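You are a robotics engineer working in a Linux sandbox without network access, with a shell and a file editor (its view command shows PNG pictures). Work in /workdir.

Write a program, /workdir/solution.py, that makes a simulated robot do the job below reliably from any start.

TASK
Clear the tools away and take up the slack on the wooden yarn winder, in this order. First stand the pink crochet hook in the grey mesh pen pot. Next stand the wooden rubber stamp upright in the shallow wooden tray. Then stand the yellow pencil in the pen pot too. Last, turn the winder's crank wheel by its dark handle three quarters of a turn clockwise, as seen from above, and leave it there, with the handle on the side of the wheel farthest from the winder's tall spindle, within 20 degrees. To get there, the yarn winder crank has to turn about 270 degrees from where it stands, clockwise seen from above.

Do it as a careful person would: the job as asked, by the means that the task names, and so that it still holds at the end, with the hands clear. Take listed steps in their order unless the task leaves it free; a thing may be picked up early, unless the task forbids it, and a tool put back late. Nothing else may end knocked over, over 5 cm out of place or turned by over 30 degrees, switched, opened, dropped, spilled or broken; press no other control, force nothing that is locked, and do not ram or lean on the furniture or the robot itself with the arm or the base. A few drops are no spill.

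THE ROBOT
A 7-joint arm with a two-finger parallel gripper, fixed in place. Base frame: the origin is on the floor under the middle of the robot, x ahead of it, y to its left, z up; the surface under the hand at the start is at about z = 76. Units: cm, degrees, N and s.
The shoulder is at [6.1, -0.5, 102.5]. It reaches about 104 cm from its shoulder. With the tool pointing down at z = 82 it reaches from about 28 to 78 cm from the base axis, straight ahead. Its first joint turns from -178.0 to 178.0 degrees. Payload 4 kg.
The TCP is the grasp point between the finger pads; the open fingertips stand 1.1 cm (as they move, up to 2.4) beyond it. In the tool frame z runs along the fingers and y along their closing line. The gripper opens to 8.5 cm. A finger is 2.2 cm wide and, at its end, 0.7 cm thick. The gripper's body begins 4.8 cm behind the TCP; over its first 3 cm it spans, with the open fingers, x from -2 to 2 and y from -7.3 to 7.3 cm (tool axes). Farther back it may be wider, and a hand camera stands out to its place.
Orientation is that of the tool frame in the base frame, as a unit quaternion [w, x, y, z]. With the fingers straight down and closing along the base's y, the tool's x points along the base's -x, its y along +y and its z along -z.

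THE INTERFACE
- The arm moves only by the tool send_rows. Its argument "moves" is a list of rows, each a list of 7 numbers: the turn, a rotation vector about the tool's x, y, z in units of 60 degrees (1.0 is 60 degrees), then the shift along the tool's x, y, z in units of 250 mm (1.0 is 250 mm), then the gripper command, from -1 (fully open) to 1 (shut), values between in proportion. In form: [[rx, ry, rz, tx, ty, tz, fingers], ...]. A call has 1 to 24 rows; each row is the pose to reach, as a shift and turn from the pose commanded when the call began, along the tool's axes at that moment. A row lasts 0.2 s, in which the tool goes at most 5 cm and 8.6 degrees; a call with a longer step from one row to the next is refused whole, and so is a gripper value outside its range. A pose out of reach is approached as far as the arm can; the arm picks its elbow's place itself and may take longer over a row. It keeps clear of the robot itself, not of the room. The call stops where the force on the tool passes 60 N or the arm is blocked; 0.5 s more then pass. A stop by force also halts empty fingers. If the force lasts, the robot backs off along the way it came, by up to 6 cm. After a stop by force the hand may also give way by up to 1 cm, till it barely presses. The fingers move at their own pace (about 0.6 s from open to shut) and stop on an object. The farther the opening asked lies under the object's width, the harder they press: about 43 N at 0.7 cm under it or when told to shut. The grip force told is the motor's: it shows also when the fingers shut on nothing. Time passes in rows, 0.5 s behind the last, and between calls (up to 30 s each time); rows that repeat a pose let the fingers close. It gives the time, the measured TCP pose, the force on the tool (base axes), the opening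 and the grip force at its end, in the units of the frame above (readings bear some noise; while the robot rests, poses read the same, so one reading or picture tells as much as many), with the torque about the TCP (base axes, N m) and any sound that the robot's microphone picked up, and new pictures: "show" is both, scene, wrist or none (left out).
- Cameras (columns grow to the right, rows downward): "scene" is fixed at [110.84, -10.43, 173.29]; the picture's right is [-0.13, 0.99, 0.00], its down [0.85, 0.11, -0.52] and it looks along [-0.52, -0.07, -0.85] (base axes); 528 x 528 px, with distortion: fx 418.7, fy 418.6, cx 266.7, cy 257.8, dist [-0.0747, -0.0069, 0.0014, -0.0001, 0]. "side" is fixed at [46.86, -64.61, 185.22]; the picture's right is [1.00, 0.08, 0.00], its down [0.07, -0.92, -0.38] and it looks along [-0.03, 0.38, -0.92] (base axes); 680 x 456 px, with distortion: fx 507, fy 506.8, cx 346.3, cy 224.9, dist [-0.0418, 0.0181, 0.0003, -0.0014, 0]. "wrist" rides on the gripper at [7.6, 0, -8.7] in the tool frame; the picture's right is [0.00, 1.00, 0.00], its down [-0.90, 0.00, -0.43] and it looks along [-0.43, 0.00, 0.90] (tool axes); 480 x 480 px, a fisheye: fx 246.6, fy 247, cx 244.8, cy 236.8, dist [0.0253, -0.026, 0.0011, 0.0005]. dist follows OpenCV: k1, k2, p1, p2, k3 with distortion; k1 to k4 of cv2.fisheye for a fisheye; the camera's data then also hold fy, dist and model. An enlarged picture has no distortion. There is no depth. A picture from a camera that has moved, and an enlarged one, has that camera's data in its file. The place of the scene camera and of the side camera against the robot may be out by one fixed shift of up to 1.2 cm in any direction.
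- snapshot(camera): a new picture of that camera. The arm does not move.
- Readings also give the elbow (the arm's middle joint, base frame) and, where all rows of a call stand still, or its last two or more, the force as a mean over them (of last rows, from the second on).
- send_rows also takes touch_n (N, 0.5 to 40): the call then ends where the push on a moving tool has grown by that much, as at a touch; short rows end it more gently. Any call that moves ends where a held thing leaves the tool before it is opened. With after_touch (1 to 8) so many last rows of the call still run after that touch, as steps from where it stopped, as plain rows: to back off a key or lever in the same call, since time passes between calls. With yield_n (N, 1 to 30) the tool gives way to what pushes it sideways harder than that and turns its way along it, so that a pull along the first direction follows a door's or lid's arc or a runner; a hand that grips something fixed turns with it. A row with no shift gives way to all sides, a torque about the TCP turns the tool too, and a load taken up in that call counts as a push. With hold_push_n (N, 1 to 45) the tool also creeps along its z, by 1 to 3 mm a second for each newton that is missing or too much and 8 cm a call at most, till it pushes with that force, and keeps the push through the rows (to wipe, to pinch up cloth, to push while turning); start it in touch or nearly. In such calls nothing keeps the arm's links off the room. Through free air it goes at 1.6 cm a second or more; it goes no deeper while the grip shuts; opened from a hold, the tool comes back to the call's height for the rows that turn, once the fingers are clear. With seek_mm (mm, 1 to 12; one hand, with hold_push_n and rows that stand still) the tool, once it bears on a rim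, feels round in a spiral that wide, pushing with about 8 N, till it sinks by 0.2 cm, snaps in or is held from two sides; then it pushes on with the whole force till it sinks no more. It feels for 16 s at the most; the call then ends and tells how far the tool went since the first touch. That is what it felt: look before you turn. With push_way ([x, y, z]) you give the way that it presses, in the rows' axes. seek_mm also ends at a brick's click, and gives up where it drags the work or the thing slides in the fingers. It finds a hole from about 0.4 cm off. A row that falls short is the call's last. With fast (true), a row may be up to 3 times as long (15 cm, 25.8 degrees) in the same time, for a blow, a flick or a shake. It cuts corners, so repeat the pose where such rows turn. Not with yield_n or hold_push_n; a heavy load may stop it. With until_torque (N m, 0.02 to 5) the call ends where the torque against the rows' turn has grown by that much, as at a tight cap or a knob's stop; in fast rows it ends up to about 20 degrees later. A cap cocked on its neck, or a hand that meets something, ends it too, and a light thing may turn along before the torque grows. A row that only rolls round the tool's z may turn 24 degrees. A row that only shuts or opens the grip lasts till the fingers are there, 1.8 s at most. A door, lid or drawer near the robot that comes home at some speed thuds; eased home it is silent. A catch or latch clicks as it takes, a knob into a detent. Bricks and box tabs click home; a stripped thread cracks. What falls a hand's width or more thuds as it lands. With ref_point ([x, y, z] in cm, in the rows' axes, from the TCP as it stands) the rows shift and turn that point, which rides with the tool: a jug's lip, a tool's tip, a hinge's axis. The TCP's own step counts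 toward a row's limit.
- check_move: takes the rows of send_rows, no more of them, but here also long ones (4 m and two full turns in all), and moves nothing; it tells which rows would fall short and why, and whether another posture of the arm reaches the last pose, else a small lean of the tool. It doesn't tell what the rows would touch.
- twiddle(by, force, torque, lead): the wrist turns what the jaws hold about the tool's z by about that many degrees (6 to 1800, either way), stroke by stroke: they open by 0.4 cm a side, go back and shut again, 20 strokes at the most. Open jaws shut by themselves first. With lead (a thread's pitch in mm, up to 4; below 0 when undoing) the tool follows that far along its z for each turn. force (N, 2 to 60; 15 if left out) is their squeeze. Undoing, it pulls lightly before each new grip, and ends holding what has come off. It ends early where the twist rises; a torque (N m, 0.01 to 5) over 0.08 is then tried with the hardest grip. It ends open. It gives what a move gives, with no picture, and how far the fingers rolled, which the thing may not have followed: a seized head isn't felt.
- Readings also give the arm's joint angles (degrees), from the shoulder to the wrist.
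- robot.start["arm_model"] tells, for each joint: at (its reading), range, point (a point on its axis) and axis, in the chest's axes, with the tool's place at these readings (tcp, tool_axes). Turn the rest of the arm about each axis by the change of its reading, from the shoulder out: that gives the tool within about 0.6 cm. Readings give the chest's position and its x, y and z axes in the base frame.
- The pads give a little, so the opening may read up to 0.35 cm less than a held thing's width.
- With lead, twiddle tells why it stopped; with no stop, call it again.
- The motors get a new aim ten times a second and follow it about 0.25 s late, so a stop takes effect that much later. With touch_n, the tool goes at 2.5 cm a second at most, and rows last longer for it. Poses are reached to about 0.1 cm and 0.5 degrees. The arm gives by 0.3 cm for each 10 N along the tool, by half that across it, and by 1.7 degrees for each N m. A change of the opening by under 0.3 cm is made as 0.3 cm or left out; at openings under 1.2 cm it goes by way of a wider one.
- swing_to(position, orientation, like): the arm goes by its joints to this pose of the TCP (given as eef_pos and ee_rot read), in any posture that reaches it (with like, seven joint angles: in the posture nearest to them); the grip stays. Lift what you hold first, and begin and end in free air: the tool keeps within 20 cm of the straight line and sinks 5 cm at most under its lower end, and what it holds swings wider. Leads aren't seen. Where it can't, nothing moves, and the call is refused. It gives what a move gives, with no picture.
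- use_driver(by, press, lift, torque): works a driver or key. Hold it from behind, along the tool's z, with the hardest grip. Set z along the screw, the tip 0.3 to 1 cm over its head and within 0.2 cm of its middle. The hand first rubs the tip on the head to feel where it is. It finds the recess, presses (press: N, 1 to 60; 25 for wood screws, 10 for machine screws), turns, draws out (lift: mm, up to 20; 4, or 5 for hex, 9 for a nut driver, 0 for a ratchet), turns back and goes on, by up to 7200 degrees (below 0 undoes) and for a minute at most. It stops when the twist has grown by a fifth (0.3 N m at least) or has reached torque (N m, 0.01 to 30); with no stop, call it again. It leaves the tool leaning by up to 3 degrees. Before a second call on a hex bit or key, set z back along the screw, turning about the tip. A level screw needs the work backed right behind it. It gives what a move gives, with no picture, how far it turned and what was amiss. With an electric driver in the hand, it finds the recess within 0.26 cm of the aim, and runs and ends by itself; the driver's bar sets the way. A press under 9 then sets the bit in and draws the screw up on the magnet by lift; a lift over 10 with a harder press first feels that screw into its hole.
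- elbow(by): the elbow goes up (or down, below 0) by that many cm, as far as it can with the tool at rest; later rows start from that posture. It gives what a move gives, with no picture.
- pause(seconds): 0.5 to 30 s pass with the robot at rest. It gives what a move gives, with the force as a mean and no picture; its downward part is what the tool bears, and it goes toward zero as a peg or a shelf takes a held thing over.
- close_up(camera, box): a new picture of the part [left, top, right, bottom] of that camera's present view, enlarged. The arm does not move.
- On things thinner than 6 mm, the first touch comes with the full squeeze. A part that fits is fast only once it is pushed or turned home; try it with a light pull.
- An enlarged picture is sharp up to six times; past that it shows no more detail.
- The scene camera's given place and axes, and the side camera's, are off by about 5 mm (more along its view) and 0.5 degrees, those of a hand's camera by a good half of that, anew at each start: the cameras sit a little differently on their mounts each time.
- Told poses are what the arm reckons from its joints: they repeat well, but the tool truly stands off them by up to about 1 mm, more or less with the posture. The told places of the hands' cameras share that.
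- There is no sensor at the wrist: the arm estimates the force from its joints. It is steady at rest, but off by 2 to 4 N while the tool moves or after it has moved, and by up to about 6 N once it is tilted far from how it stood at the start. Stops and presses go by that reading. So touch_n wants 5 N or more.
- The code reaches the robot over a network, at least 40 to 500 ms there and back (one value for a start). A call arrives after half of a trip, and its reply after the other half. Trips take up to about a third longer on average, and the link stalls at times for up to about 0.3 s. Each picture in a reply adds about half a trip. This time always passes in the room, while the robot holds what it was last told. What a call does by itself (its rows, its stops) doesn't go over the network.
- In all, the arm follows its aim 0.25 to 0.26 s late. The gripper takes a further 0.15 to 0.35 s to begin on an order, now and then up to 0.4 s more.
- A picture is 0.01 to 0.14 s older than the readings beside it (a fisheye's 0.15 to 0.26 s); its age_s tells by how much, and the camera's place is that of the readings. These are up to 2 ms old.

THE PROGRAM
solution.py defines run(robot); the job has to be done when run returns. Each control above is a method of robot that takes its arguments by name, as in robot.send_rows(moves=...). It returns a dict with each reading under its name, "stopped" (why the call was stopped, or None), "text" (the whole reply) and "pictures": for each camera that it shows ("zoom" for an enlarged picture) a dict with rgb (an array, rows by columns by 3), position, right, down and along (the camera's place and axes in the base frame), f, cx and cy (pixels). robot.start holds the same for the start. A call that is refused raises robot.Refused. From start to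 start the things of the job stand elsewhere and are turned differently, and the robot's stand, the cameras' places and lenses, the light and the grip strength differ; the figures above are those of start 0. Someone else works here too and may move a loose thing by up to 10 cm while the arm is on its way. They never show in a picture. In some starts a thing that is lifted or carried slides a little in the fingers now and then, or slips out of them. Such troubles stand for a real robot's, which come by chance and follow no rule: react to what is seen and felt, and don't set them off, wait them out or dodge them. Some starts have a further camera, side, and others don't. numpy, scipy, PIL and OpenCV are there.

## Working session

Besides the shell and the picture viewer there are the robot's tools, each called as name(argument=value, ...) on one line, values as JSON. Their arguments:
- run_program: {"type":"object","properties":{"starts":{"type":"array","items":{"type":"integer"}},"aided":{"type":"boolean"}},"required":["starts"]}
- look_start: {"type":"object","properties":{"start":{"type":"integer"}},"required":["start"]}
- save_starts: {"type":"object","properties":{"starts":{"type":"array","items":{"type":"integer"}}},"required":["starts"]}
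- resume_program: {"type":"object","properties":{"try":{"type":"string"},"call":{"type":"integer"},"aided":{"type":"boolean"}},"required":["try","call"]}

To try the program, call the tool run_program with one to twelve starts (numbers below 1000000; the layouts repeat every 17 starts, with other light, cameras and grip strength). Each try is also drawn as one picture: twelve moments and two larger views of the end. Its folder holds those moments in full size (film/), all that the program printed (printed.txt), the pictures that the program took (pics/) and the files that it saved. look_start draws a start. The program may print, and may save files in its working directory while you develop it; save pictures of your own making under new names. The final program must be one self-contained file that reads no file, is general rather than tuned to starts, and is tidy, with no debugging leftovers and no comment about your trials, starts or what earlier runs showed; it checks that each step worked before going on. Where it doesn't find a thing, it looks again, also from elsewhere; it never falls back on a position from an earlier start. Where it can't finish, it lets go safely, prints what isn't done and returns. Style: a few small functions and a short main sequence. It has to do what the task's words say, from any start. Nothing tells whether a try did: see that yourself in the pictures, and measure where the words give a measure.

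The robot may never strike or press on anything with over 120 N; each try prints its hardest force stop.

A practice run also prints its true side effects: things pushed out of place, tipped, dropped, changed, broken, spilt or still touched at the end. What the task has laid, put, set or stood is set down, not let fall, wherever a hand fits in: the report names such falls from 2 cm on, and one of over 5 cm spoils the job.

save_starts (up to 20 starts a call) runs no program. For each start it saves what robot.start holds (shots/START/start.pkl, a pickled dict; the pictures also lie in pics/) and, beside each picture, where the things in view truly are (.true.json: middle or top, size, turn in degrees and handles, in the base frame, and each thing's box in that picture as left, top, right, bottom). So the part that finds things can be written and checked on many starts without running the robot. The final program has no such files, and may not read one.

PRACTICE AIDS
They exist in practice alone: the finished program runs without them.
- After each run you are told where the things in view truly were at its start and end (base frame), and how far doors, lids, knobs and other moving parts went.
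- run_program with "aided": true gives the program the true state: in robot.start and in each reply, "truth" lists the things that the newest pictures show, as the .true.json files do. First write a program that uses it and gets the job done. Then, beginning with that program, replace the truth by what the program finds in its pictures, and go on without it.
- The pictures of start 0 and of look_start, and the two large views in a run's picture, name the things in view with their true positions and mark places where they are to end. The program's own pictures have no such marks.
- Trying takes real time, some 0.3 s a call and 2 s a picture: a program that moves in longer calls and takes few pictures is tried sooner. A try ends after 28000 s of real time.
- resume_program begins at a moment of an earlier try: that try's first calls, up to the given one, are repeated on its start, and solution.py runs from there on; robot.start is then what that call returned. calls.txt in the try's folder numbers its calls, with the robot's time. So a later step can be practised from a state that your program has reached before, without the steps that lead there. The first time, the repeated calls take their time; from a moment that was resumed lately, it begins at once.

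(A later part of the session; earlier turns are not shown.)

```bash
cd /workdir && cat dev/see.py
```

```text
# ---------------------------------------------------------------- the things

def rod(first, last, radius):
    """Points on a round stick along x."""
    return apply(turn("Y", 90), lathe([(radius, first), (radius, last)]))


def turned(pose, step, period=360):
    """The pose at each `step` of a turn about the vertical."""
    return [turn("Z", yaw) @ pose for yaw in range(0, period, step)]


class Thing:
    """A thing's look: convex parts in its `colour`, convex `other` parts, and the ways it may rest on the table."""

    def __init__(self, name, colour, parts, other, rests, cell=0.15, least=0.35, walls=None):
        self.name, self.colour, self.rests, self.cell, self.least = name, colour, rests, cell, least
        self.points = np.vstack(walls or parts + other)
        self.parts, self.other = [[part[ConvexHull(part).vertices] for part in group] for group in (parts, other)]
        self.radius = np.linalg.norm(self.points, axis=1).max()


BALL = 2.35
HOOK = Thing("crochet hook", "pink", [rod(-7.5, 7.5, 0.3)], [], turned(shift(z=0.3), 4, 180), least=0.3)
PENCIL = Thing("pencil", "yellow", [rod(-6.8, 6.8, 0.4)], [rod(-8.6, 8.6, 0.4)], turned(shift(z=0.4), 4, 180),
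               least=0.3)
STAMP = Thing("rubber stamp", "wood",
              [lathe([(1.4 * np.sin(angle), BALL - 1.45 * np.cos(angle)) for angle in np.linspace(0.4, np.pi, 7)]),
               lathe([(0.7, -1.7), (0.7, 1.2)]), box((-3, 3), (-1.4, 1.4), (-3.4, -1.7))],
              [box((-2.9, 2.9), (-1.3, 1.3), (-3.8, -3.4))],
              turned(shift(z=3.8), 15, 180) + turned(shift(z=1.4) @ turn("X", 90), 15)
              + turned(shift(z=2.25) @ turn("Y", 111), 15))
POT = Thing("pen pot", "grey",
            [lathe([(0, 0), (4, 0), (4, 0.8)])]
            + [apply(pose, box((3.85, 4.12), (-0.7, 0.7), (8.9, 9.8))) for pose in turned(np.eye(4), 20)],
            [lathe([(4, 0), (4.12, 9.8)])], [np.eye(4)], walls=[lathe([(4, 0), (4.1, 9.8), (3.7, 9.8)])])
TRAY = Thing("tray", "wood", [box((-13, 13), (-8.5, 8.5), (0, 3))], [], turned(np.eye(4), 6, 180), cell=0.3,
             walls=[wall * [side, side, 1] for side in (1, -1)
                    for wall in (box((12.2, 13), (-8.5, 8.5), (0, 3)), box((-13, 13), (7.7, 8.5), (0, 3)))])
WINDER = Thing("yarn winder", "wood",
               [box((-6.7, 23.3), (-4, 4), (0, 1.6)), lathe([(4.6, 2.2), (4.6, 3.4), (0, 3.4)]),
                lathe([(4.2, 3.3), (4.2, 3.8), (0, 3.8)], x=12), lathe([(1.9, 3.8), (1.5, 12.5), (0, 12.5)], x=12)],
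               [lathe([(0.2, 1.6), (0.2, 7.4), (0.8, 8.2), (0, 9)], x=22)], turned(np.eye(4), 6), cell=0.25)
HANDLE = Thing("crank handle", "dark", [lathe([(0.6, 3.4), (0.97, 8.2), (0.6, 9), (0, 9.2)])], [], [], cell=0.12)
GIFT = Thing("gift box", "red", [box((-6.7, 6.7), (-6.7, 6.7), (0, 8.2))], [], turned(np.eye(4), 10, 90), cell=0.3)


# ---------------------------------------------------------------- seeing

def project(picture, points):
    axes = np.array([picture["right"], picture["down"], picture["along"]])
    x, y, z = np.moveaxis((points - picture["position"]) @ axes.T, -1, 0)
    across = np.hypot(x, y) + 1e-9
    angle = np.minimum(np.arctan2(across, z), 1.3)
    k = picture["dist"]
    if picture["model"] == "fisheye":
        radius = angle * np.polyval([k[3], k[2], k[1], k[0], 1], angle ** 2)
    else:
        radius = np.tan(angle) * np.polyval([k[4], k[1], k[0], 1], np.minimum(np.tan(angle) ** 2, 1))
    return np.float32([picture["cx"] + picture["f"] * radius * x / across,
                       picture["cy"] + picture["fy"] * radius * y / across])


def draw(outlines, shape):
    mask = np.zeros(shape, np.uint8)
    for outline in outlines:
        cv2.fillConvexPoly(mask, cv2.convexHull(np.ascontiguousarray(outline * 16, np.int32)), 255, cv2.LINE_AA, 4)
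    return np.float32(mask) / 255


def disc(radius):
    return cv2.getStructuringElement(cv2.MORPH_ELLIPSE, (2 * round(radius) + 1,) * 2)


def tones(picture, xs, ys):
    """Lightness, warmth (red over blue) and rosiness (lack of green) on a grid on the table, as logarithms."""
    x, y = np.meshgrid(xs, ys)
    rgb = cv2.remap(picture["rgb"], *project(picture, np.dstack([x, y, 0 * x + TABLE])), cv2.INTER_LINEAR)
    red, green, blue = np.moveaxis(np.log(rgb.astype(np.float32) + 4), -1, 0)
    return np.dstack([(red + green + blue) / 3, red - blue, (red + blue) / 2 - green])


def colours(picture, xs, ys):
    """How much each spot of a grid on the table shows each colour, judged against the table's own brown."""
    around = np.arange(-50, 50, 1.0)
    sample = tones(picture, xs.mean() + around, ys.mean() + around).reshape(-1, 3)
    brown = sample[(sample[:, 0] > 4) & (np.abs(sample[:, 1] - 0.4) < 0.3) & (np.abs(sample[:, 2]) < 0.08)]
    if len(brown) < 100:
        brown = sample
    table = np.median(brown[brown[:, 1] >= np.percentile(brown[:, 1], 40)], axis=0)
    light, warm, rosy = np.moveaxis(tones(picture, xs, ys) - table, -1, 0)
    lit = ramp(light, -0.9, -0.6)
    return {"pink": ramp(rosy, 0.04, 0.22) * ramp(warm, 0.45, 0.25) * lit,
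            "red": ramp(rosy, 0.15, 0.3) * ramp(warm, 0.25, 0.45),
            "yellow": ramp(rosy, -0.07, -0.2) * ramp(warm, -0.3, -0.15) * lit,
            "wood": ramp(warm + 0.35 * light - rosy, 0.06, 0.2) * ramp(np.abs(rosy), 0.2, 0.14) * lit,
            "grey": ramp(warm, -0.12, -0.3) * ramp(np.abs(rosy - 0.02), 0.1, 0.06) * ramp(light, 0.75, 0.55) * lit,
            "dark": ramp(light - 3 * rosy, -0.05, -0.45) * ramp(warm, -0.25, -0.1),
            "clutter": ramp(np.abs(warm) + 2 * np.abs(rosy) + 0.25 * np.abs(light), 0.14, 0.26),
            "hidden": ramp(light, -0.5, -0.7) * ramp(warm, -0.1, -0.2)}


def edges(image):
    """The direction of an image's edges as two layers, with the angle doubled; of length near 1 at distinct edges."""
    dy, dx = np.gradient(np.atleast_3d(cv2.GaussianBlur(image, (0, 0), 0.8)), axis=(0, 1))
    strength = (dx ** 2 + dy ** 2).sum(axis=2) + 0.015 ** 2
    return [(dx ** 2 - dy ** 2).sum(axis=2) / strength, (2 * dx * dy).sum(axis=2) / strength]


def edge_score(layers, whole, ball):
    """How well the edge layers follow both the ball's outline and the rest of the whole outline."""
    template, near = edges(0.04 * (whole + ball)), cv2.dilate(ball, disc(3))
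    weights = [part / (np.hypot(*template) * part).sum() for part in (near, 1 - near)]
    first, second = [sum(cv2.matchTemplate(layer, line * weight, cv2.TM_CCORR) for layer, line in zip(layers, template))
                     for weight in weights]
    return 1.5 * np.sqrt(first.clip(0) * second.clip(0))


def climb(score, guess, step):
    """The highest score near the guess, and the values that have it."""
    simplex = guess + step * np.eye(len(guess) + 1, len(guess), -1)
    best = minimize(lambda values: -score(*values), guess, method="Nelder-Mead",
                    options={"initial_simplex": simplex, "xatol": 0.03, "fatol": 0.001})
    return -best.fun, best.x


class View:
    """A picture laid flat on the table around a spot, for matching one thing's outline against it.

    The match goes by colour. In close pictures of the stamp it goes by edges too, as the tray is of the same wood.
    """

    def __init__(self, picture, thing, centre, reach, covers=()):
        self.thing, self.eye = thing, np.asarray(picture["position"])
        close = self.eye[2] < TABLE + 60
        self.cell, self.corner = thing.cell * (1 if close else 2), np.asarray(centre[:2]) - reach
        xs, ys = self.corner[:, None] + np.arange(0, 2 * reach, self.cell)
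        found = colours(picture, xs, ys)
        seen = 1 - found["hidden"]
        for cover, pose in covers:
            outline = draw([self.flatten(pose, part) for part in cover.parts], seen.shape)
            seen = seen * (1 - cv2.dilate(outline, disc(0.3 / self.cell)))
        layers = [found[thing.colour], 1]
        if close and thing is STAMP:
            layers += [layer - cv2.GaussianBlur(layer, (0, 0), 5) for layer in edges(tones(picture, xs, ys))]
        self.layers = [np.float32(layer * seen) for layer in layers]

    def flatten(self, pose, points):
        """The cells of the view in which the points appear."""
        points = apply(pose, points)
        spread = (self.eye[2] - TABLE) / np.maximum(self.eye[2] - points[:, 2:], 3)
        return (self.eye[:2] + (points[:, :2] - self.eye[:2]) * spread - self.corner) / self.cell

    def match(self, pose, slack=0):
        """The best score within `slack` cells of the pose, and the pose moved there."""
        outlines = [self.flatten(pose, part) for part in self.thing.parts + self.thing.other]
        low = np.floor(np.vstack(outlines).min(axis=0)).astype(int) - 5
        size = np.ceil(np.vstack(outlines).max(axis=0)).astype(int) + 5 - low
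        if size.max() > 2 * len(self.layers[0]):
            return 0.0, pose
        outlines, count = [outline - low for outline in outlines], len(self.thing.parts)
        inside = draw(outlines[:count], size[::-1])
        whole = np.maximum(inside, draw(outlines[count:], size[::-1]))
        ring = cv2.dilate(whole, disc(4)) - whole
        colour, seen, *lines = [cv2.warpAffine(layer, np.c_[np.eye(2), slack - low], (size + 2 * slack).tolist(),
                                               flags=cv2.INTER_NEAREST) for layer in self.layers]
        (on, on_seen), (off, off_seen) = [[cv2.matchTemplate(layer, mask / mask.sum(), cv2.TM_CCORR)
                                           for layer in (colour, seen)] for mask in (inside, ring)]
        score = on / (0.2 + 0.8 * on_seen) - (off + 0.4 * (1 - off_seen) ** 2) / (0.2 + 0.8 * off_seen)
        if lines:
            score = (score.clip(0) * (1 - off) + edge_score(lines, whole, draw(outlines[:1], size[::-1])) * (1 + off)) / 2
        row, column = np.unravel_index(score.argmax(), score.shape)
        return float(score.max()), shift((column - slack) * self.cell, (row - slack) * self.cell) @ pose

    def refine(self, pose):
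        """The best score near the pose, and the pose that has it."""
        def moved(x, y, yaw):
            return shift(x, y) @ about(pose, turn("Z", 5 * yaw))

        for slack in (8, 4):
            pose = self.match(pose, slack)[1]
        score, change = climb(lambda *change: self.match(moved(*change))[0], np.zeros(3), 0.4)
        return score, moved(*change)


def search(picture, thing, centre, reach, covers=()):
    """The best score for the thing within `reach` of `centre`, and the pose that has it."""
    view = View(picture, thing, centre, reach + 2 * thing.radius, covers)
    tiles = int(np.ceil(reach / max((view.eye[2] - TABLE) / 10, thing.radius / 2)))
    offsets = (np.arange(tiles) * 2 + 1 - tiles) * reach / tiles
    window = int(2 * (reach / tiles + thing.radius) / view.cell)
    amount = cv2.boxFilter(np.float32(view.layers[0] > 0.5), -1, (window, window), normalize=False) * view.cell ** 2
    found = []
    for x, y in itertools.product(centre[0] + offsets, centre[1] + offsets):
        column, row = np.int32(([x, y] - view.corner) / view.cell)
        if amount[row, column] > thing.radius / 5:
            found += [view.match(shift(x, y, TABLE) @ rest, int(reach / tiles / view.cell) + 2) for rest in thing.rests]
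    found.sort(key=lambda match: -match[0])
    return max((view.refine(pose) for _, pose in found[:6]), key=lambda match: match[0], default=(0, None))


def find_handle(picture, winder):
    """How clearly the picture shows the crank's handle, and at what angle from the spindle's side, anticlockwise."""
    view = View(picture, HANDLE, winder[:2, 3], 25)
    circle = [winder @ pose for pose in turned(shift(CRANK), 6)]
    score, pose = view.refine(max(circle, key=lambda pose: view.match(pose, 2)[0]))
    spot = (np.linalg.inv(winder) @ pose)[:2, 3]
    return score * (abs(np.hypot(*spot) - CRANK) < 1), azimuth(spot)


def find(picture, thing, centre, reach, covers=()):
    """The pose at which the picture shows the thing, or None. The handle tells the winder's two ends apart."""
    score, pose = search(picture, thing, centre, reach, covers)
    if score < thing.least:
        return None
    if thing is WINDER:
        ways = [(score, pose), View(picture, thing, pose[:2, 3], 45).refine(pose @ shift(16.6) @ turn("Z", 180))]
        pose = max(ways, key=lambda way: way[0] + find_handle(picture, way[1])[0])[1]
    return pose


def find_standing(pictures, stick, pot):
    """The best score that all the pictures give to the stick leaning in the pot, and its pose."""
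    views = [View(picture, stick, pot[:2, 3], 35) for picture in pictures]

    def leaning(x, y, towards):
        way = np.array([3.3 * np.cos(towards / 3.3) - x, 3.3 * np.sin(towards / 3.3) - y, 9.2])
        return (shift(*pot[:3, 3]) @ shift(x, y, 0.6) @ turn("ZY", azimuth(way), azimuth((np.hypot(*way[:2]), -way[2])))
                @ shift(stick.radius))

    def score(*lean):
        return min(view.match(leaning(*lean), 3)[0] for view in views) - max(np.hypot(*lean[:2]) - 3.4, 0)

    feet = [foot for foot in itertools.product(np.linspace(-3.2, 3.2, 5), repeat=2) if np.hypot(*foot) < 3.6]
    leans = [(*foot, towards) for foot in feet for towards in np.arange(0, 20.7, 0.8)]
    best, lean = climb(score, max(leans, key=lambda lean: score(*lean)), 0.6)
    return best, leaning(*lean)


def droop(angle):
    """A turn of what the fingertips hold, in the tool frame."""
    return shift(z=2) @ turn("Y", -angle) @ shift(z=-2)


def find_droop(picture, stick, hand, held):
    """The droop from the pose `held` that puts the stick's far end where its colour ends in the picture."""
    view = View(picture, stick, (hand @ held)[:2, 3], 40)
    end = apply(held, (stick.parts[0][:, 0].max() * np.sign(held[0, 0]), 0, 0))
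    across, angles = end + np.outer(np.linspace(-0.6, 0.6, 13), (0, 1, 0)), np.arange(-25, 50, 0.5)
    cells = np.array([view.flatten(hand @ droop(angle), across) for angle in angles])
    shown = map_coordinates(view.layers[0], cells.T[::-1], order=1).max(axis=0)
    return angles[np.cumsum(0.4 - shown).argmax()]


def find_tumbled(pictures, thing, pose):
    """The best score and pose for a thing that may lean or lie on something, from two pictures taken side by side."""
    views = [View(picture, thing, pose[:2, 3], 20) for picture in pictures]

    def matches(*rotation):
        tried = shift(*pose[:2, 3])
        tried[:3, :3] = Rotation.from_rotvec(np.divide(rotation, 10)).as_matrix()
        tried[2, 3] = TABLE - apply(tried, thing.points)[:, 2].min()
        return [view.match(tried, 18) for view in views]

    def score(*rotation):
        return np.mean([match[0] for match in matches(*rotation)])

    tilts = [turn("XY", x, y) for x in range(0, 91, 30) for y in range(-120, 121, 30)]
    rotations = Rotation.from_matrix([tried[:3, :3] for tilt in tilts for tried in turned(tilt, 15)]).as_rotvec() * 10
    guesses = sorted(rotations, key=lambda rotation: -score(*rotation))[:4]
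    best, rotation = max((climb(score, guess, 1.5) for guess in guesses), key=lambda found: found[0])
    found = [tried for _, tried in matches(*rotation)]
    rays = [tried[:3, 3] - view.eye for tried, view in zip(found, views)]
    depth = np.linalg.lstsq(np.c_[rays[0], -rays[1]], views[1].eye - views[0].eye, rcond=None)[0][0]
    return best, shift(*(min(depth, 1) - 1) * rays[0]) @ found[0]
```

```bash
cd /workdir && cat dev/job.py | head -420
```

```text
# ---------------------------------------------------------------- grasps and goals

Option = collections.namedtuple("Option", "cost pose opening width", defaults=[None])
Load = collections.namedtuple("Load", "thing held opening home joints picture")


def stick_grasps(stick, pose):
    """Leaning grasps near either end, with the fingers' lowest corner on the table."""
    ends = [pose @ turn("Z", flip) @ shift(2.6 - stick.radius) for flip in (0, 180)]
    return [Option(cost, hand_pose((*end[:2, 3], TABLE), azimuth(end[:3, 0]), lean, at=(-1.1, 0, 2.4)), 3.0, 0.75)
            for end in ends for lean, cost in ((25, 0), (15, 0.3), (35, 0.2))]


def pot_goals(stick, pot):
    """The stick slanting in the pot, with its foot on the floor."""
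    floor = shift(*pot[:3, 3]) @ shift(z=0.5)
    return [(cost + 0.1 * abs(aside), floor @ turn("Z", yaw) @ shift(slant / 12, aside) @ turn("Y", 90 - slant)
             @ shift(-stick.radius) @ turn("Z", flip))
            for yaw, flip, aside in itertools.product(range(0, 360, 10), (0, 180), (0, 1.2, -1.2))
            for slant, cost in ((20, 0), (10, 0.3))]


def pinches(cost, hand, width, room, rest):
    """A deep and a shallow grasp of what lies at the origin of `hand`, if neither the table nor `rest` is in the way."""
    side = width / 2 + room + 0.75
    tips = apply(hand, box((-1.1, 1.1), (-side, side), (2.4, 2.4), 20))
    deepest = max((TABLE + 0.15 - tips[:, 2].min()) / -hand[2, 2], 0.9)
    x, y, z = apply(np.linalg.inv(hand), rest).T
    for back, extra in ((deepest, max(deepest - 1.5, 0)), (deepest + 0.7, 1)):
        swept = (np.abs(x) < 1.3) & (np.abs(y) > width / 2 - 0.2) & (np.abs(y) < side + 0.75) & (z + back < 2.7)
        if back < 1.95 and not swept.any():
            yield Option(cost + extra, hand @ shift(z=-back), width + 2 * room, width)


def stamp_grasps(stamp, pose):
    """Grasps of the stamp by its ball and, if it doesn't stand, by its block."""
    points, heights, ball = apply(pose, stamp.points), stamp.points[:, 2], apply(pose, (0, 0, BALL))
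    leans, rolls, room = (range(0, 61, 15), (0,), 1.1) if pose[2, 2] > 0.9 else (range(-60, 61, 15), (0, 15, -15), 0.8)
    for heading, lean, roll in itertools.product(range(0, 360, 10), leans, rolls):
        hand = hand_pose(ball, heading, lean, roll)
        yield from pinches(abs(lean) / 200 + abs(roll) / 50, hand, 2.8, room, points[heights < 0.8])
    holds = [(shift(end) @ turn("X", 90), 2.1) for end in (2.2, -2.2)] + [(shift(end), 2.8) for end in (2.2, -2.2)]
    for (hold, width), angle, flip in itertools.product(holds + [(turn("Z", 90), 6.0)], range(0, 360, 15), (0, 180)):
        hand = pose @ shift(z=-2.75) @ hold @ turn("YZ", angle, flip)
        if pose[2, 2] < 0.9 and hand[2, 2] < -0.45:
            yield from pinches(0.5, hand, width, 0.85, points[heights > -1.5])


def tray_goals(tray):
    """The stamp upright on the tray's floor."""
    return [(np.hypot(x / 7, y / 2.5) / 4, tray @ shift(x, y, 4.1) @ turn("Z", yaw))
            for x in (0, -3.5, 3.5, -7, 7) for y in (0, -2.5, 2.5) for yaw in range(0, 360, 15)]


def aside_goals(pose, spots):
    """A lying stamp that can't be stood up from where it is, laid on an open spot with its ball toward the robot."""
    lying = turn("Z", -azimuth(pose[:3, 2])) @ shift(*-pose[:2, 3]) @ pose
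    return [(3 + cost + abs(abs(yaw) - 30) / 60, shift(*spot[:2]) @ turn("Z", yaw + azimuth(-spot)) @ lying)
            for cost, spot in spots for yaw in range(-90, 91, 30)]


# ---------------------------------------------------------------- working at the table

class Bench:
    """The arm, what it holds, and where the things were last seen."""

    def __init__(self, robot):
        self.robot, self.arm = robot, Arm(robot)
        self.places, self.missed = {}, []
        self.load = self.picture = self.dropped = None
        self.cameras = [camera for camera in ("scene", "side") if camera in robot.start["pictures"]]
        for camera, thing in itertools.product(self.cameras, (WINDER, TRAY, POT, GIFT, HOOK, PENCIL, STAMP)):
            if thing not in self.places:
                self.note(robot.start["pictures"][camera], thing, (20, 0), 90)

    # looking

    def snap(self):
        """Lets the arm come to rest and takes a wrist picture, with the gripper blacked out."""
        self.arm.now = self.robot.pause(seconds=0.5)
        picture = self.robot.snapshot(camera="wrist")["pictures"]["wrist"]
        parts = [project(picture, apply(self.arm.pose, part)).T for part in gripper_parts(self.arm.now["grip_width"])]
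        self.picture = {**picture, "rgb": picture["rgb"] * (draw(parts, picture["rgb"].shape[:2]) == 0)[..., None]}

    def covers(self, picture, thing):
        """The wooden things that could be taken for the stamp."""
        wooden = (WINDER,) if picture is self.picture else (WINDER, TRAY)
        return [(cover, self.places[cover]) for cover in wooden if cover in self.places and thing is STAMP]

    def note(self, picture, thing, centre, reach):
        """Notes where the picture shows the thing; tells whether it does."""
        pose = find(picture, thing, centre, reach, self.covers(picture, thing))
        if pose is not None:
            self.places[thing] = pose
        return pose is not None

    def middle(self, thing):
        return apply(self.places[thing], thing.points).mean(axis=0)

    def track(self, thing):
        """Looks at the thing again from where the hand is; tells by what small shift its place had to be mended."""
        self.snap()
        pose = self.places[thing]
        view = View(self.picture, thing, pose[:2, 3], 25 + thing.radius, self.covers(self.picture, thing))
        score, seen = view.refine(pose)
        if score < 0.25 or np.linalg.norm((seen - pose)[:3, 3]) > 2.5:
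            raise Trouble(f"the {thing.name} is not where it was")
        self.places[thing] = seen
        return shift(*(seen - pose)[:3, 3])

    def look_at(self, spot):
        """Brings the wrist camera over the spot and takes a picture; tells whether it could."""
        options = [Option(abs(lean - 10) / 100 + abs(yaw) / 200,
                          hand_pose((*spot[:2], TABLE), azimuth(spot) + yaw, lean, at=(1.5, 0, 27)), self.arm.opening)
                   for yaw in (0, 30, -30) for lean in (0, 10, 20, 30, 40, 50)]
        for _, option, joints in self.rank(options):
            with contextlib.suppress(Trouble):
                self.travel(option.pose, joints)
            if np.abs(joints - self.arm.now["joint angles"]).max() > 20:
                self.check(self.arm.swing(option.pose, joints))
            self.snap()
            return True
        return False

    def look_twice(self, spot):
        """The last picture, and a new one of the spot from farther to the side and nearer the robot."""
        first = self.picture
        self.look_at(apply(turn("Z", -10), spot) * [0.9, 0.9, 1])
        return [first, self.picture]

    def hints(self, thing):
        """Spots to look for the thing: where it was last, where the fixed cameras show it, then all over the table."""
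        if thing in self.places:
            yield self.middle(thing)
        for camera in self.cameras:
            if self.note(self.robot.snapshot(camera=camera)["pictures"][camera], thing, (20, 0), 90):
                yield self.middle(thing)
        centre = np.mean([pose[:3, 3] for pose in self.places.values()] or [self.arm.pose[:3, 3]], axis=0)
        for radius, yaw in itertools.product((50, 78), (0, -20, -40, 20, 40)):
            yield apply(turn("Z", azimuth(centre) + yaw), (radius, 0, TABLE))

    def locate(self, thing):
        """Finds the thing and ends with a close look at it from above."""
        for spot in self.hints(thing):
            for reach in (18, 8):
                if not (self.look_at(spot) and self.note(self.picture, thing, spot, reach)):
                    break
                if np.hypot(*(self.middle(thing) - spot)[:2]) < 6:
                    return
                spot = self.middle(thing)
        raise Trouble(f"the {thing.name} was not found")

    # planning

    def obstacles(self, but=None):
        return np.vstack([np.zeros((1, 3))] + [apply(pose, thing.points) for thing, pose in self.places.items()
                                               if thing is not but])

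    def open_spots(self, thing):
        """The best few spots of bare table between the things, each with a cost."""
        others, spots = cKDTree(self.obstacles(thing)), []
        for (a, b), part in itertools.product(itertools.combinations(self.places, 2), (0.25, 0.5, 0.75)):
            spot = self.middle(a) * part + self.middle(b) * (1 - part)
            xs, ys = spot[:2, None] + np.arange(-7, 7, 0.4)
            pictures = [self.picture] + [self.robot.start["pictures"][camera] for camera in self.cameras]
            clutter = min(colours(picture, xs, ys)["clutter"].mean() for picture in pictures)
            spots.append((4 * clutter + max(13 - others.query(spot)[0], 0) / 3 + abs(np.hypot(*spot[:2]) - 62) / 20, spot))
        return sorted(spots, key=lambda spot: spot[0])[:4]

    def weigh(self, thing, grasps):
        """The grasps, made dearer where they set a fingertip down on clutter or are like one that missed."""
        xs, ys = self.places[thing][:2, 3:] + np.arange(-12, 12, 0.2)
        clutter = RegularGridInterpolator((xs, ys), colours(self.picture, xs, ys)["clutter"].T)
        for grasp in grasps:
            tip = box((-1.1, 1.1), (grasp.opening / 2, grasp.opening / 2 + 0.75), (2.4, 2.4))
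            tips = apply(grasp.pose, np.vstack([tip, tip * [1, -1, 1]]))
            again = sum(np.abs((grasp.pose - pose)[:3] * [4, 4, 4, 1]).max() < 1.5 for pose in self.missed)
            yield grasp._replace(cost=grasp.cost + again + clutter(tips[:, :2]).mean() * (tips[0, 2] < TABLE + 2))

    def rank(self, options, but=None, held=None):
        """The hand poses that are in reach and clear of things from above, cheapest first: (cost, option, joints)."""
        heights = (LIFT, 8, 5, 2.5, 1, 0) if but else (0,)
        paths = np.array([[shift(z=height) @ option.pose for height in heights] for option in options])
        joints, strain = self.arm.ease(paths)
        obstacles = cKDTree(self.obstacles(but))
        queue = sorted((option.cost + strain[index], False, index) for index, option in enumerate(options))
        while queue and queue[0][0] < 10:
            cost, checked, index = heapq.heappop(queue)
            if checked:
                yield cost, options[index], joints[index]
                continue
            hand = hand_points(options[index].opening)
            if apply(paths[index, -1], hand)[:, 2].min() > TABLE - 0.1:
                cost += crowding(obstacles, hand, paths[index])
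                if held is not None:
                    cost += crowding(obstacles, apply(held, but.points), paths[index], 0.3)
                heapq.heappush(queue, (cost, True, index))

    def plan(self, thing, grasps, goals):
        """The best way to take the thing and set it down: (grasp, its joints, hand at the goal, its joints)."""
        best, tried = (np.inf, None), set()
        for cost, grasp, joints in self.rank(list(self.weigh(thing, grasps)), thing):
            held = np.linalg.inv(grasp.pose) @ self.places[thing]
            kind = tuple(np.round(4 * held[:3, 2]))
            if cost > best[0]:
                break
            if kind in tried:
                continue
            tried.add(kind)
            hands = [(extra, goal @ np.linalg.inv(held)) for extra, goal in goals if cost + extra < best[0]]
            ends = [Option(extra + max(hand[2, 2] + 0.5, 0), hand, grasp.opening)
                    for extra, hand in hands if hand[2, 2] < -0.25]
            for extra, end, end_joints in itertools.islice(self.rank(ends, thing, held), bool(ends)):
                best = min(best, (cost + extra, (grasp, joints, end, end_joints)), key=lambda plan: plan[0])
        if best[1] is None:
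            raise Trouble(f"there is no safe way to move the {thing.name}")
        return best[1]

    def routes(self, goal, joints):
        """Ways to the goal, or to just above it, that keep the hand and its load clear of things but no higher."""
        points, at, margin = hand_points(self.arm.opening), np.zeros(3), 4
        if self.load:
            points = np.vstack([points, apply(self.load.held, self.load.thing.points)])
            at, margin = self.load.held[:3, 3], 1.7
        ground, obstacles = np.full((400, 400), TABLE + 1.8), self.obstacles()
        np.maximum.at(ground, tuple(np.int32(obstacles[:, :2].T + 200)), obstacles[:, 2])
        ground = maximum_filter(ground, 5)
        first, last = bearings(self.arm.pose, at, self.arm.now["joint angles"][6]), bearings(goal, at, joints[6])
        part = np.linspace(0, 1, 31)
        for bulge, (begin, end) in itertools.product((0, 7, -7, 14), ((0.4, 0.8), (0.1, 0.7), (0, 1))):
            tilt = ramp(part, begin, end)
            way = first + np.c_[part, part, part, ramp(part, 0, end), tilt, tilt, tilt] * (last - first)
            way[:, 1] += bulge * np.sin(np.pi * part)
            poses = [from_bearings(at, *step) for step in way]
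            spots = np.array([apply(pose, points).T for pose in poses])
            lifts = (ground[np.int32(spots[:, 0] + 200), np.int32(spots[:, 1] + 200)] + margin - spots[:, 2]).max(axis=1)
            lifts = maximum_filter(lifts.clip(0), 3)
            yield ((way[:, 2] + lifts).mean() / 5 + abs(bulge) / 25,
                   [shift(z=lift) @ pose for lift, pose in zip(lifts, poses)])

    # moving

    def check(self, stopped):
        if self.load and self.arm.now["grip_width"] < 0.2:
            self.dropped = self.load.thing
            self.places[self.dropped], self.load = shift(*(self.arm.pose @ self.load.held)[:2, 3], TABLE), None
            raise Trouble(f"the {self.dropped.name} slipped out")
        if stopped:
            raise Trouble(stopped)

    def travel(self, goal, joints):
        costs, routes = zip(*self.routes(goal, joints))
        self.check(self.arm.move(*routes[np.argmin(costs + self.arm.ease(np.array(routes))[1])]))

    def pick(self, thing, grasp, joints):
        self.arm.grip(grasp.opening)
        self.travel(shift(z=LIFT) @ grasp.pose, joints)
        pose = self.track(thing) @ grasp.pose
        self.check(self.arm.move(shift(z=4) @ pose, pace=2.5))
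        if self.arm.move(shift(z=0 if thing is STAMP else -0.8) @ pose, pace=0.5, touch_n=6):
            self.arm.move(shift(z=0.1) @ self.arm.pose)
        if self.arm.pose[2, 3] > pose[2, 3] + 2:
            raise Trouble(f"the fingers met something beside the {thing.name}")
        if abs(self.arm.grip(0) - grasp.width) > 0.4:
            raise Trouble(f"the fingers did not close on the {thing.name}")
        if thing is not STAMP:
            self.track(thing)
        home = self.places.pop(thing)
        self.load = Load(thing, np.linalg.inv(self.arm.pose) @ home, grasp.opening, home, joints, self.picture)

    def sense_droop(self):
        """Notes how far the held stick has turned in the fingers, by the last picture and the one from its pick-up."""
        stick, held, _, home, _, first = self.load
        hand, last = home @ np.linalg.inv(held), {**first, "rgb": self.picture["rgb"]}
        return droop(find_droop(last, stick, hand, held) - find_droop(first, stick, hand, held)) @ held

    def thread(self, goal):
        """Leads the foot of the held stick in through the pot's mouth, and sees that it is in."""
        hover = shift(z=11.2) @ self.track(POT) @ goal
        held = self.sense_droop()
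        self.check(self.arm.move(hover @ np.linalg.inv(held)))
        self.check(self.arm.move(shift(z=-4) @ self.arm.pose, pace=0.5, touch_n=8))
        self.track(POT)
        held = self.sense_droop()
        foot = min(apply(self.arm.pose @ held, self.load.thing.points), key=lambda point: point[2])
        if np.hypot(*(foot - self.places[POT][:3, 3])[:2]) > 3.9:
            raise Trouble(f"the {self.load.thing.name} missed the pen pot")
        self.load = self.load._replace(held=held)

    def lower(self):
        """Lowers the load till it touches; tells how far over the table its foot then is."""
        def height():
            return apply(self.arm.pose @ self.load.held, self.load.thing.points)[:, 2].min() - TABLE

        for _ in range(2):
            if height() > 1.2:
                self.arm.move(shift(z=-height() - 0.3) @ self.arm.pose, pace=0.5, touch_n=5)
                self.check(None)
        return height()

    def release(self):
        load, self.load, self.dropped = self.load, None, None
        self.places[load.thing] = self.arm.pose @ load.held
        self.arm.grip(load.opening)
        back = shift(z=3) @ self.arm.pose @ shift(z=-3)
        self.check(self.arm.move(back, pace=1) or self.arm.move(shift(z=8) @ back))

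    def transfer(self, thing, grasps, goals):
        """Takes the thing and sets it down at the best of the goals."""
        grasp, joints, end, end_joints = self.plan(thing, grasps, goals)
        goal = end.pose @ np.linalg.inv(grasp.pose) @ self.places[thing]
        self.missed.append(grasp.pose)
        self.pick(thing, grasp, joints)
        self.travel(goal @ np.linalg.inv(self.load.held), end_joints)
        if thing is not STAMP:
            self.thread(goal)
        if self.lower() > 2.2:
            raise Trouble(f"the {thing.name} met something on its way down")
        self.release()
        self.missed.pop()

    def let_go(self):
        """Puts back what the hand holds, opens the fingers and lifts them clear."""
        if self.load:
            with contextlib.suppress(Trouble):
                self.travel(self.load.home @ np.linalg.inv(self.load.held), self.load.joints)
        if self.load:
            self.lower()
            self.release()
        if self.arm.opening < 2:
            self.arm.grip(self.arm.now["grip_width"] + 2.5)
        if self.arm.pose[2, 3] < TABLE + LIFT:
            self.arm.move(shift(z=LIFT) @ self.arm.pose, pace=2)


def crowding(obstacles, points, poses, room=0.9):
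    """A cost that rises steeply as the points come nearer than `room` to the obstacles at any of the poses."""
    gap = obstacles.query(np.vstack([apply(pose, points) for pose in poses]), distance_upper_bound=4)[0].min()
    return np.exp((room - gap) / 0.35)


# ---------------------------------------------------------------- the steps
# Each one looks first: it tells that its part of the job is done, or else works at it.

def stands_in_pot(bench, stick):
    """Whether two looks from different sides show the stick standing in the pot."""
    pot = bench.places[POT]
    if find_standing([bench.picture], stick, pot)[0] < stick.least:
        return False
    score, pose = find_standing(bench.look_twice(pot[:3, 3]), stick, pot)
    if score > stick.least:
        bench.places[stick] = pose
    return score > stick.least


def stand_in_pot(bench, stick):
    bench.locate(POT)
    if stands_in_pot(bench, stick):
        return True
    bench.locate(stick)
    bench.transfer(stick, stick_grasps(stick, bench.places[stick]), pot_goals(stick, bench.places[POT]))
    return False


def stand_in_tray(bench, stamp):
    bench.locate(TRAY)
    bench.locate(stamp)
    tray, pose = bench.places[TRAY], bench.places[stamp]
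    goals, (x, y) = tray_goals(tray), (np.linalg.inv(tray) @ pose)[:2, 3]
    if pose[2, 2] < 0.9 or bench.dropped is stamp:
        pose = bench.places[stamp] = find_tumbled(bench.look_twice(pose[:3, 3]), stamp, pose)[1]
        goals += aside_goals(pose, bench.open_spots(stamp))
    elif abs(x) < 10 and abs(y) < 5.5:
        return True
    bench.transfer(stamp, stamp_grasps(stamp, pose), goals)
    return False


def crank_stroke(bench, start, sweep):
    """Takes the handle lightly and leads it `sweep` degrees clockwise round the wheel's axis."""
    arm, winder, obstacles = bench.arm, bench.places[WINDER], cKDTree(bench.obstacles())
    arc = [apply(winder @ turn("Z", angle), (CRANK, 0, 7.6)) for angle in np.linspace(start, start - sweep, 16)]
    choices = []
    for heading, lean in itertools.product(range(-60, 61, 20), (0, 10, 20, 30, 40)):
        way = [hand_pose(spot, azimuth(winder[:2, 3]) + heading, lean, at=(0, 0, 1)) for spot in arc]
        path = [shift(z=8) @ way[0], *way, shift(z=8) @ way[-1]]
        (joints,), (strain,) = arm.ease(np.array([path]))
        choices.append((strain + lean / 100 + crowding(obstacles, hand_points(4.5), path), joints, path))
    cost, joints, path = min(choices, key=lambda choice: choice[0])
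    if cost > 8:
        raise Trouble("the crank is out of reach")
    arm.grip(4.5)
    bench.travel(path[0], joints)
    bench.check(arm.move(shift(z=4) @ path[1]) or arm.move(path[1], pace=0.5, touch_n=8))
    arm.grip(1.6)
    aside = shift(y=np.clip(np.dot(arm.now["ft_force"], arm.pose[:3, 1]) / 50, -0.5, 0.5))
    bench.check(arm.move(*[pose @ aside for pose in path[1:-1]], pace=0.4))
    arm.grip(4.5)
    bench.check(arm.move(path[-1], pace=2))


def turn_crank(bench, winder):
    bench.locate(winder)
    score, angle = find_handle(bench.picture, bench.places[winder])
    if score < HANDLE.least:
        raise Trouble("the crank's handle was not found")
    left = (angle - 135) % 360 - 45
    if abs(left) < 9:
        return True
    crank_stroke(bench, angle, left / np.ceil(abs(left) / 110))
    return False


def finish(bench, step, thing):
    """Works at a step till a look shows it done; tells whether that came about."""
    for _ in range(10):
        try:
            bench.let_go()
```

```bash
cd /workdir && cat dev/job.py | tail -n +421; cat dev/debug.py; cat dev/summ.py
```

```text
            if step(bench, thing):
                return True
        except (Trouble, bench.robot.Refused) as trouble:
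            print(trouble)
    return False


def run(robot):
    bench = Bench(robot)
    with contextlib.suppress(Trouble, robot.Refused):
        bench.locate(WINDER)
    steps = [("stand the crochet hook in the pen pot", stand_in_pot, HOOK),
             ("stand the stamp in the tray", stand_in_tray, STAMP),
             ("stand the pencil in the pen pot", stand_in_pot, PENCIL),
             ("turn the crank", turn_crank, WINDER)]
    while steps and finish(bench, *steps[0][1:]):
        steps.pop(0)
    with contextlib.suppress(Trouble, robot.Refused):
        bench.let_go()
    print("Not done: " + "; ".join(step[0] for step in steps) if steps else "Done.")


# ---- development logging
_run = run
def run(robot):
    import time, json
    log = open('log.txt', 'w')
    state = {'last': {}, 'n': 0, 'bench': None}
    def say(*a):
        print(*a, file=log, flush=True)
    np.set_printoptions(precision=2, suppress=True, linewidth=200)
    class Spy:
        start, Refused = robot.start, robot.Refused
        def __getattr__(self, name):
            def call(**k):
                state['n'] += 1
                try:
                    r = getattr(robot, name)(**k)
                except robot.Refused as e:
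                    say(state['n'], name, 'REFUSED', e); raise
                if name in ('send_rows', 'swing_to'):
                    say(state['n'], name[:5], r['t'], r['eef_pos'], 'F', r['ft_force'], 'w', r['grip_width'], r['gripper_force'], 'q', [round(x) for x in r['joint angles']], (r['stopped'] or '')[:160], r.get('sound', '') or '')
                    extra = [l for l in r['text'].split('\n') if l.split(':')[0] not in ('t','eef_pos','ee_rot','ft_force','mean force','torque','grip_width','gripper_force','joint angles','elbow','chest position','chest axes') and not l.startswith(('joints allow','stopped'))]
                    if extra: say('      TEXT', extra)
                elif name != 'pause':
                    say(state['n'], name, k.get('camera'))
                for t in r.get('truth') or []:
                    key = t['name'] + ('_top' if 'top' in t else '')
                    c = np.array(t.get('centre', t.get('top')))
                    old = state['last'].get(key); b = state['bench']
                    state['last'][key] = t
                    if b and b.load and b.load.thing.name == key:
                        P = shift(*r['eef_pos']) if 'eef_pos' in r else None
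                        if P is None: P = b.arm.pose
                        else: P[:3, :3] = Rotation.from_quat(r['ee_rot'], scalar_first=True).as_matrix()
                        say('      inhand', key, P[:3, :3].T @ (c - P[:3, 3]) - b.load.held[:3, 3], t['tilt'], t['foot_top_z'])
                    elif old and key in ('crochet hook', 'pencil', 'rubber stamp', 'pot_top', 'wooden tray_top') and np.abs(np.array(old.get('centre', old.get('top'))) - c).max() > .25:
                        say('      MOVED', key, old.get('centre', old.get('top')), '->', c, t.get('yaw'), t.get('tilt'))
                    elif old and key == 'yarn winder crank' and old['now'] != t['now']:
                        say('      crank', t['now'])
                if r.get('pictures') and r.get('truth'):
                    json.dump(list(state['last'].values()), open(f"truth_{state['n']:03d}.json", 'w'))
                return r
            return call
    for t in robot.start.get('truth') or []:
        state['last'][t['name'] + ('_top' if 'top' in t else '')] = t
    def spy(owner, name, show):
        old = getattr(owner, name) if owner else globals()[name]
        def new(*a, **k):
            t0 = time.process_time(); r = old(*a, **k); s = show(r, *a, **k)
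            if s: say('    ', name, s, f'({time.process_time()-t0:.1f}s)')
            return r
        setattr(owner, name, new) if owner else globals().__setitem__(name, new)
    def err(thing, pose):
        key = {'pen pot': 'pot_top', 'tray': 'wooden tray_top', 'yarn winder': 'yarn winder crank'}.get(thing.name, thing.name)
        t = state['last'].get(key)
        return '[0 0]' if not t else pose[:2, 3] - np.array(t.get('pivot', t.get('centre', t.get('top'))))[:2]
    def show_search(r, picture, thing, *a, **k):
        if r[1] is None: return thing.name + ' none'
        return f"{thing.name} {r[0]:.2f} {r[1][:3,3]} yaw {azimuth(r[1][:3,0]):.0f} up {r[1][2,2]:.1f} err {err(thing, r[1])}"
    def hp(P): return f"{P[:3,3]} head {wrap(azimuth(P[:3,1])+90-azimuth(P[:3,3])):.0f} lean {np.degrees(np.arcsin(P[2,0])):.0f} roll {np.degrees(np.arcsin(P[2,1])):.0f}"
    def show_track(r, b, thing):
        score, seen = state['refined']
        return f"{thing.name} {score:.2f} moved {np.linalg.norm(r[:3, 3]):.1f} err {err(thing, seen)}"
    if not globals().get('_spied'):
        globals()['_spied'] = True
        spy(None, 'search', show_search)
        spy(View, 'refine', lambda r, *a: state.update(refined=r))
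        spy(None, 'find_handle', lambda r, *a: f'{r[0]:.2f} {r[1]:.1f}')
        spy(None, 'find_standing', lambda r, p, s, *a: f'{s.name} {len(p)} {r[0]:.2f} {r[1][:3,3]} err {err(s, r[1])}')
        spy(Bench, 'let_go', lambda r, b, *a: state.update(bench=b))
        spy(None, 'find_droop', lambda r, *a: f'{r}')
        spy(None, 'find_tumbled', lambda r, *a: f'{r[0]:.2f} {r[1][:3,3]} yaw {azimuth(r[1][:3,0]):.0f} z {r[1][:3,2]} err {err(STAMP, r[1])}')
        spy(Bench, 'track', show_track)
        spy(Bench, 'plan', lambda r, *a: f'{hp(r[0].pose)} w {r[0].width} cost {r[0].cost:.2f} q {r[1].round()} -> {hp(r[2].pose)} cost {r[2].cost:.2f} q {r[3].round()}')
        spy(Bench, 'release', lambda r, b: 'set_down')
        spy(Bench, 'lower', lambda r, b: f'{r:.2f}')
    _print = print
    globals()['print'] = lambda *a, **k: (_print(*a, **k), 'file' in k or _print('     note', *a, f"({state['refined'][0]:.2f})" if 'where it was' in str(a) else '', file=log, flush=True))
    try:
        _run(Spy())
    finally:
        del globals()['print']
import sys,re,glob,numpy as np
# compact view of a run's log: grips, slides, moves, stops, checks
for pat in sys.argv[1:]:
  for d in sorted(glob.glob(f'runs/{pat}*')):
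    print('==',d); last=None; n=''; prevw=None; out=[]
    for l in open(d+'/log.txt'):
        l=l.rstrip()
        m=re.match(r'(\d+) (\w+) ([\d.]+) \[(.*?)\] F \[(.*?)\] w ([\d.-]+) ([\d.-]+) q \[.*?\] ?(.*)',l)
        if m:
            n=m[1]; z=float(m[4].split(',')[2]); w=float(m[6]); f=float(m[7]); F=np.linalg.norm(eval(m[5]))
            if prevw is not None and (f>3 or prevf>3) and (abs(w-prevw)>.12 or abs(f-prevf)>3) and f>3: out.append(f'{n}:grip {w} {f}N')
            if F>12: out.append(f'{n}:F{F:.0f}')
            if m[8].strip() and 'changed by as much' not in m[8]: out.append(f'{n}:STOP z{z:.1f} {m[8][:70]}')
            prevw,prevf=w,f; continue
        if 'inhand' in l:
            v=np.array([float(x) for x in re.search(r'\[(.*?)\]',l)[1].split()]); rest=l.split(']',1)[1]
            if last is None or np.abs(v-last).max()>.3: out.append(f'{n}:hand{v.round(1)}{rest}'); last=v
        elif 'MOVED' in l: out.append(f'{n}:'+re.sub(r'\s+',' ',l.strip()))
        elif 'TEXT' in l or 'REFUSED' in l: out.append(f'{n}:'+l.strip()[:150])
        elif 'set_down' in l: last=None; out.append('DOWN\n')
        elif l.strip().startswith(('in_pot','in_tray','note')): out.append(l.strip().split('(')[0])
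        elif 'crank ' in l and 'search' not in l: out.append(l.strip())
        elif 'search' in l:
            m=re.search(r'search (.*?) ([\d.]+) \[.*err \[(.*?)\]',l)
            if not m: out.append(f'{n}:'+l.strip()[:30])
            elif n and (float(m[2])<.5 or np.hypot(*map(float,m[3].split()))>1.1): out.append(f'{n}:see {m[1]} {m[2]} err[{m[3]}]')
    print(' '.join(out))
```

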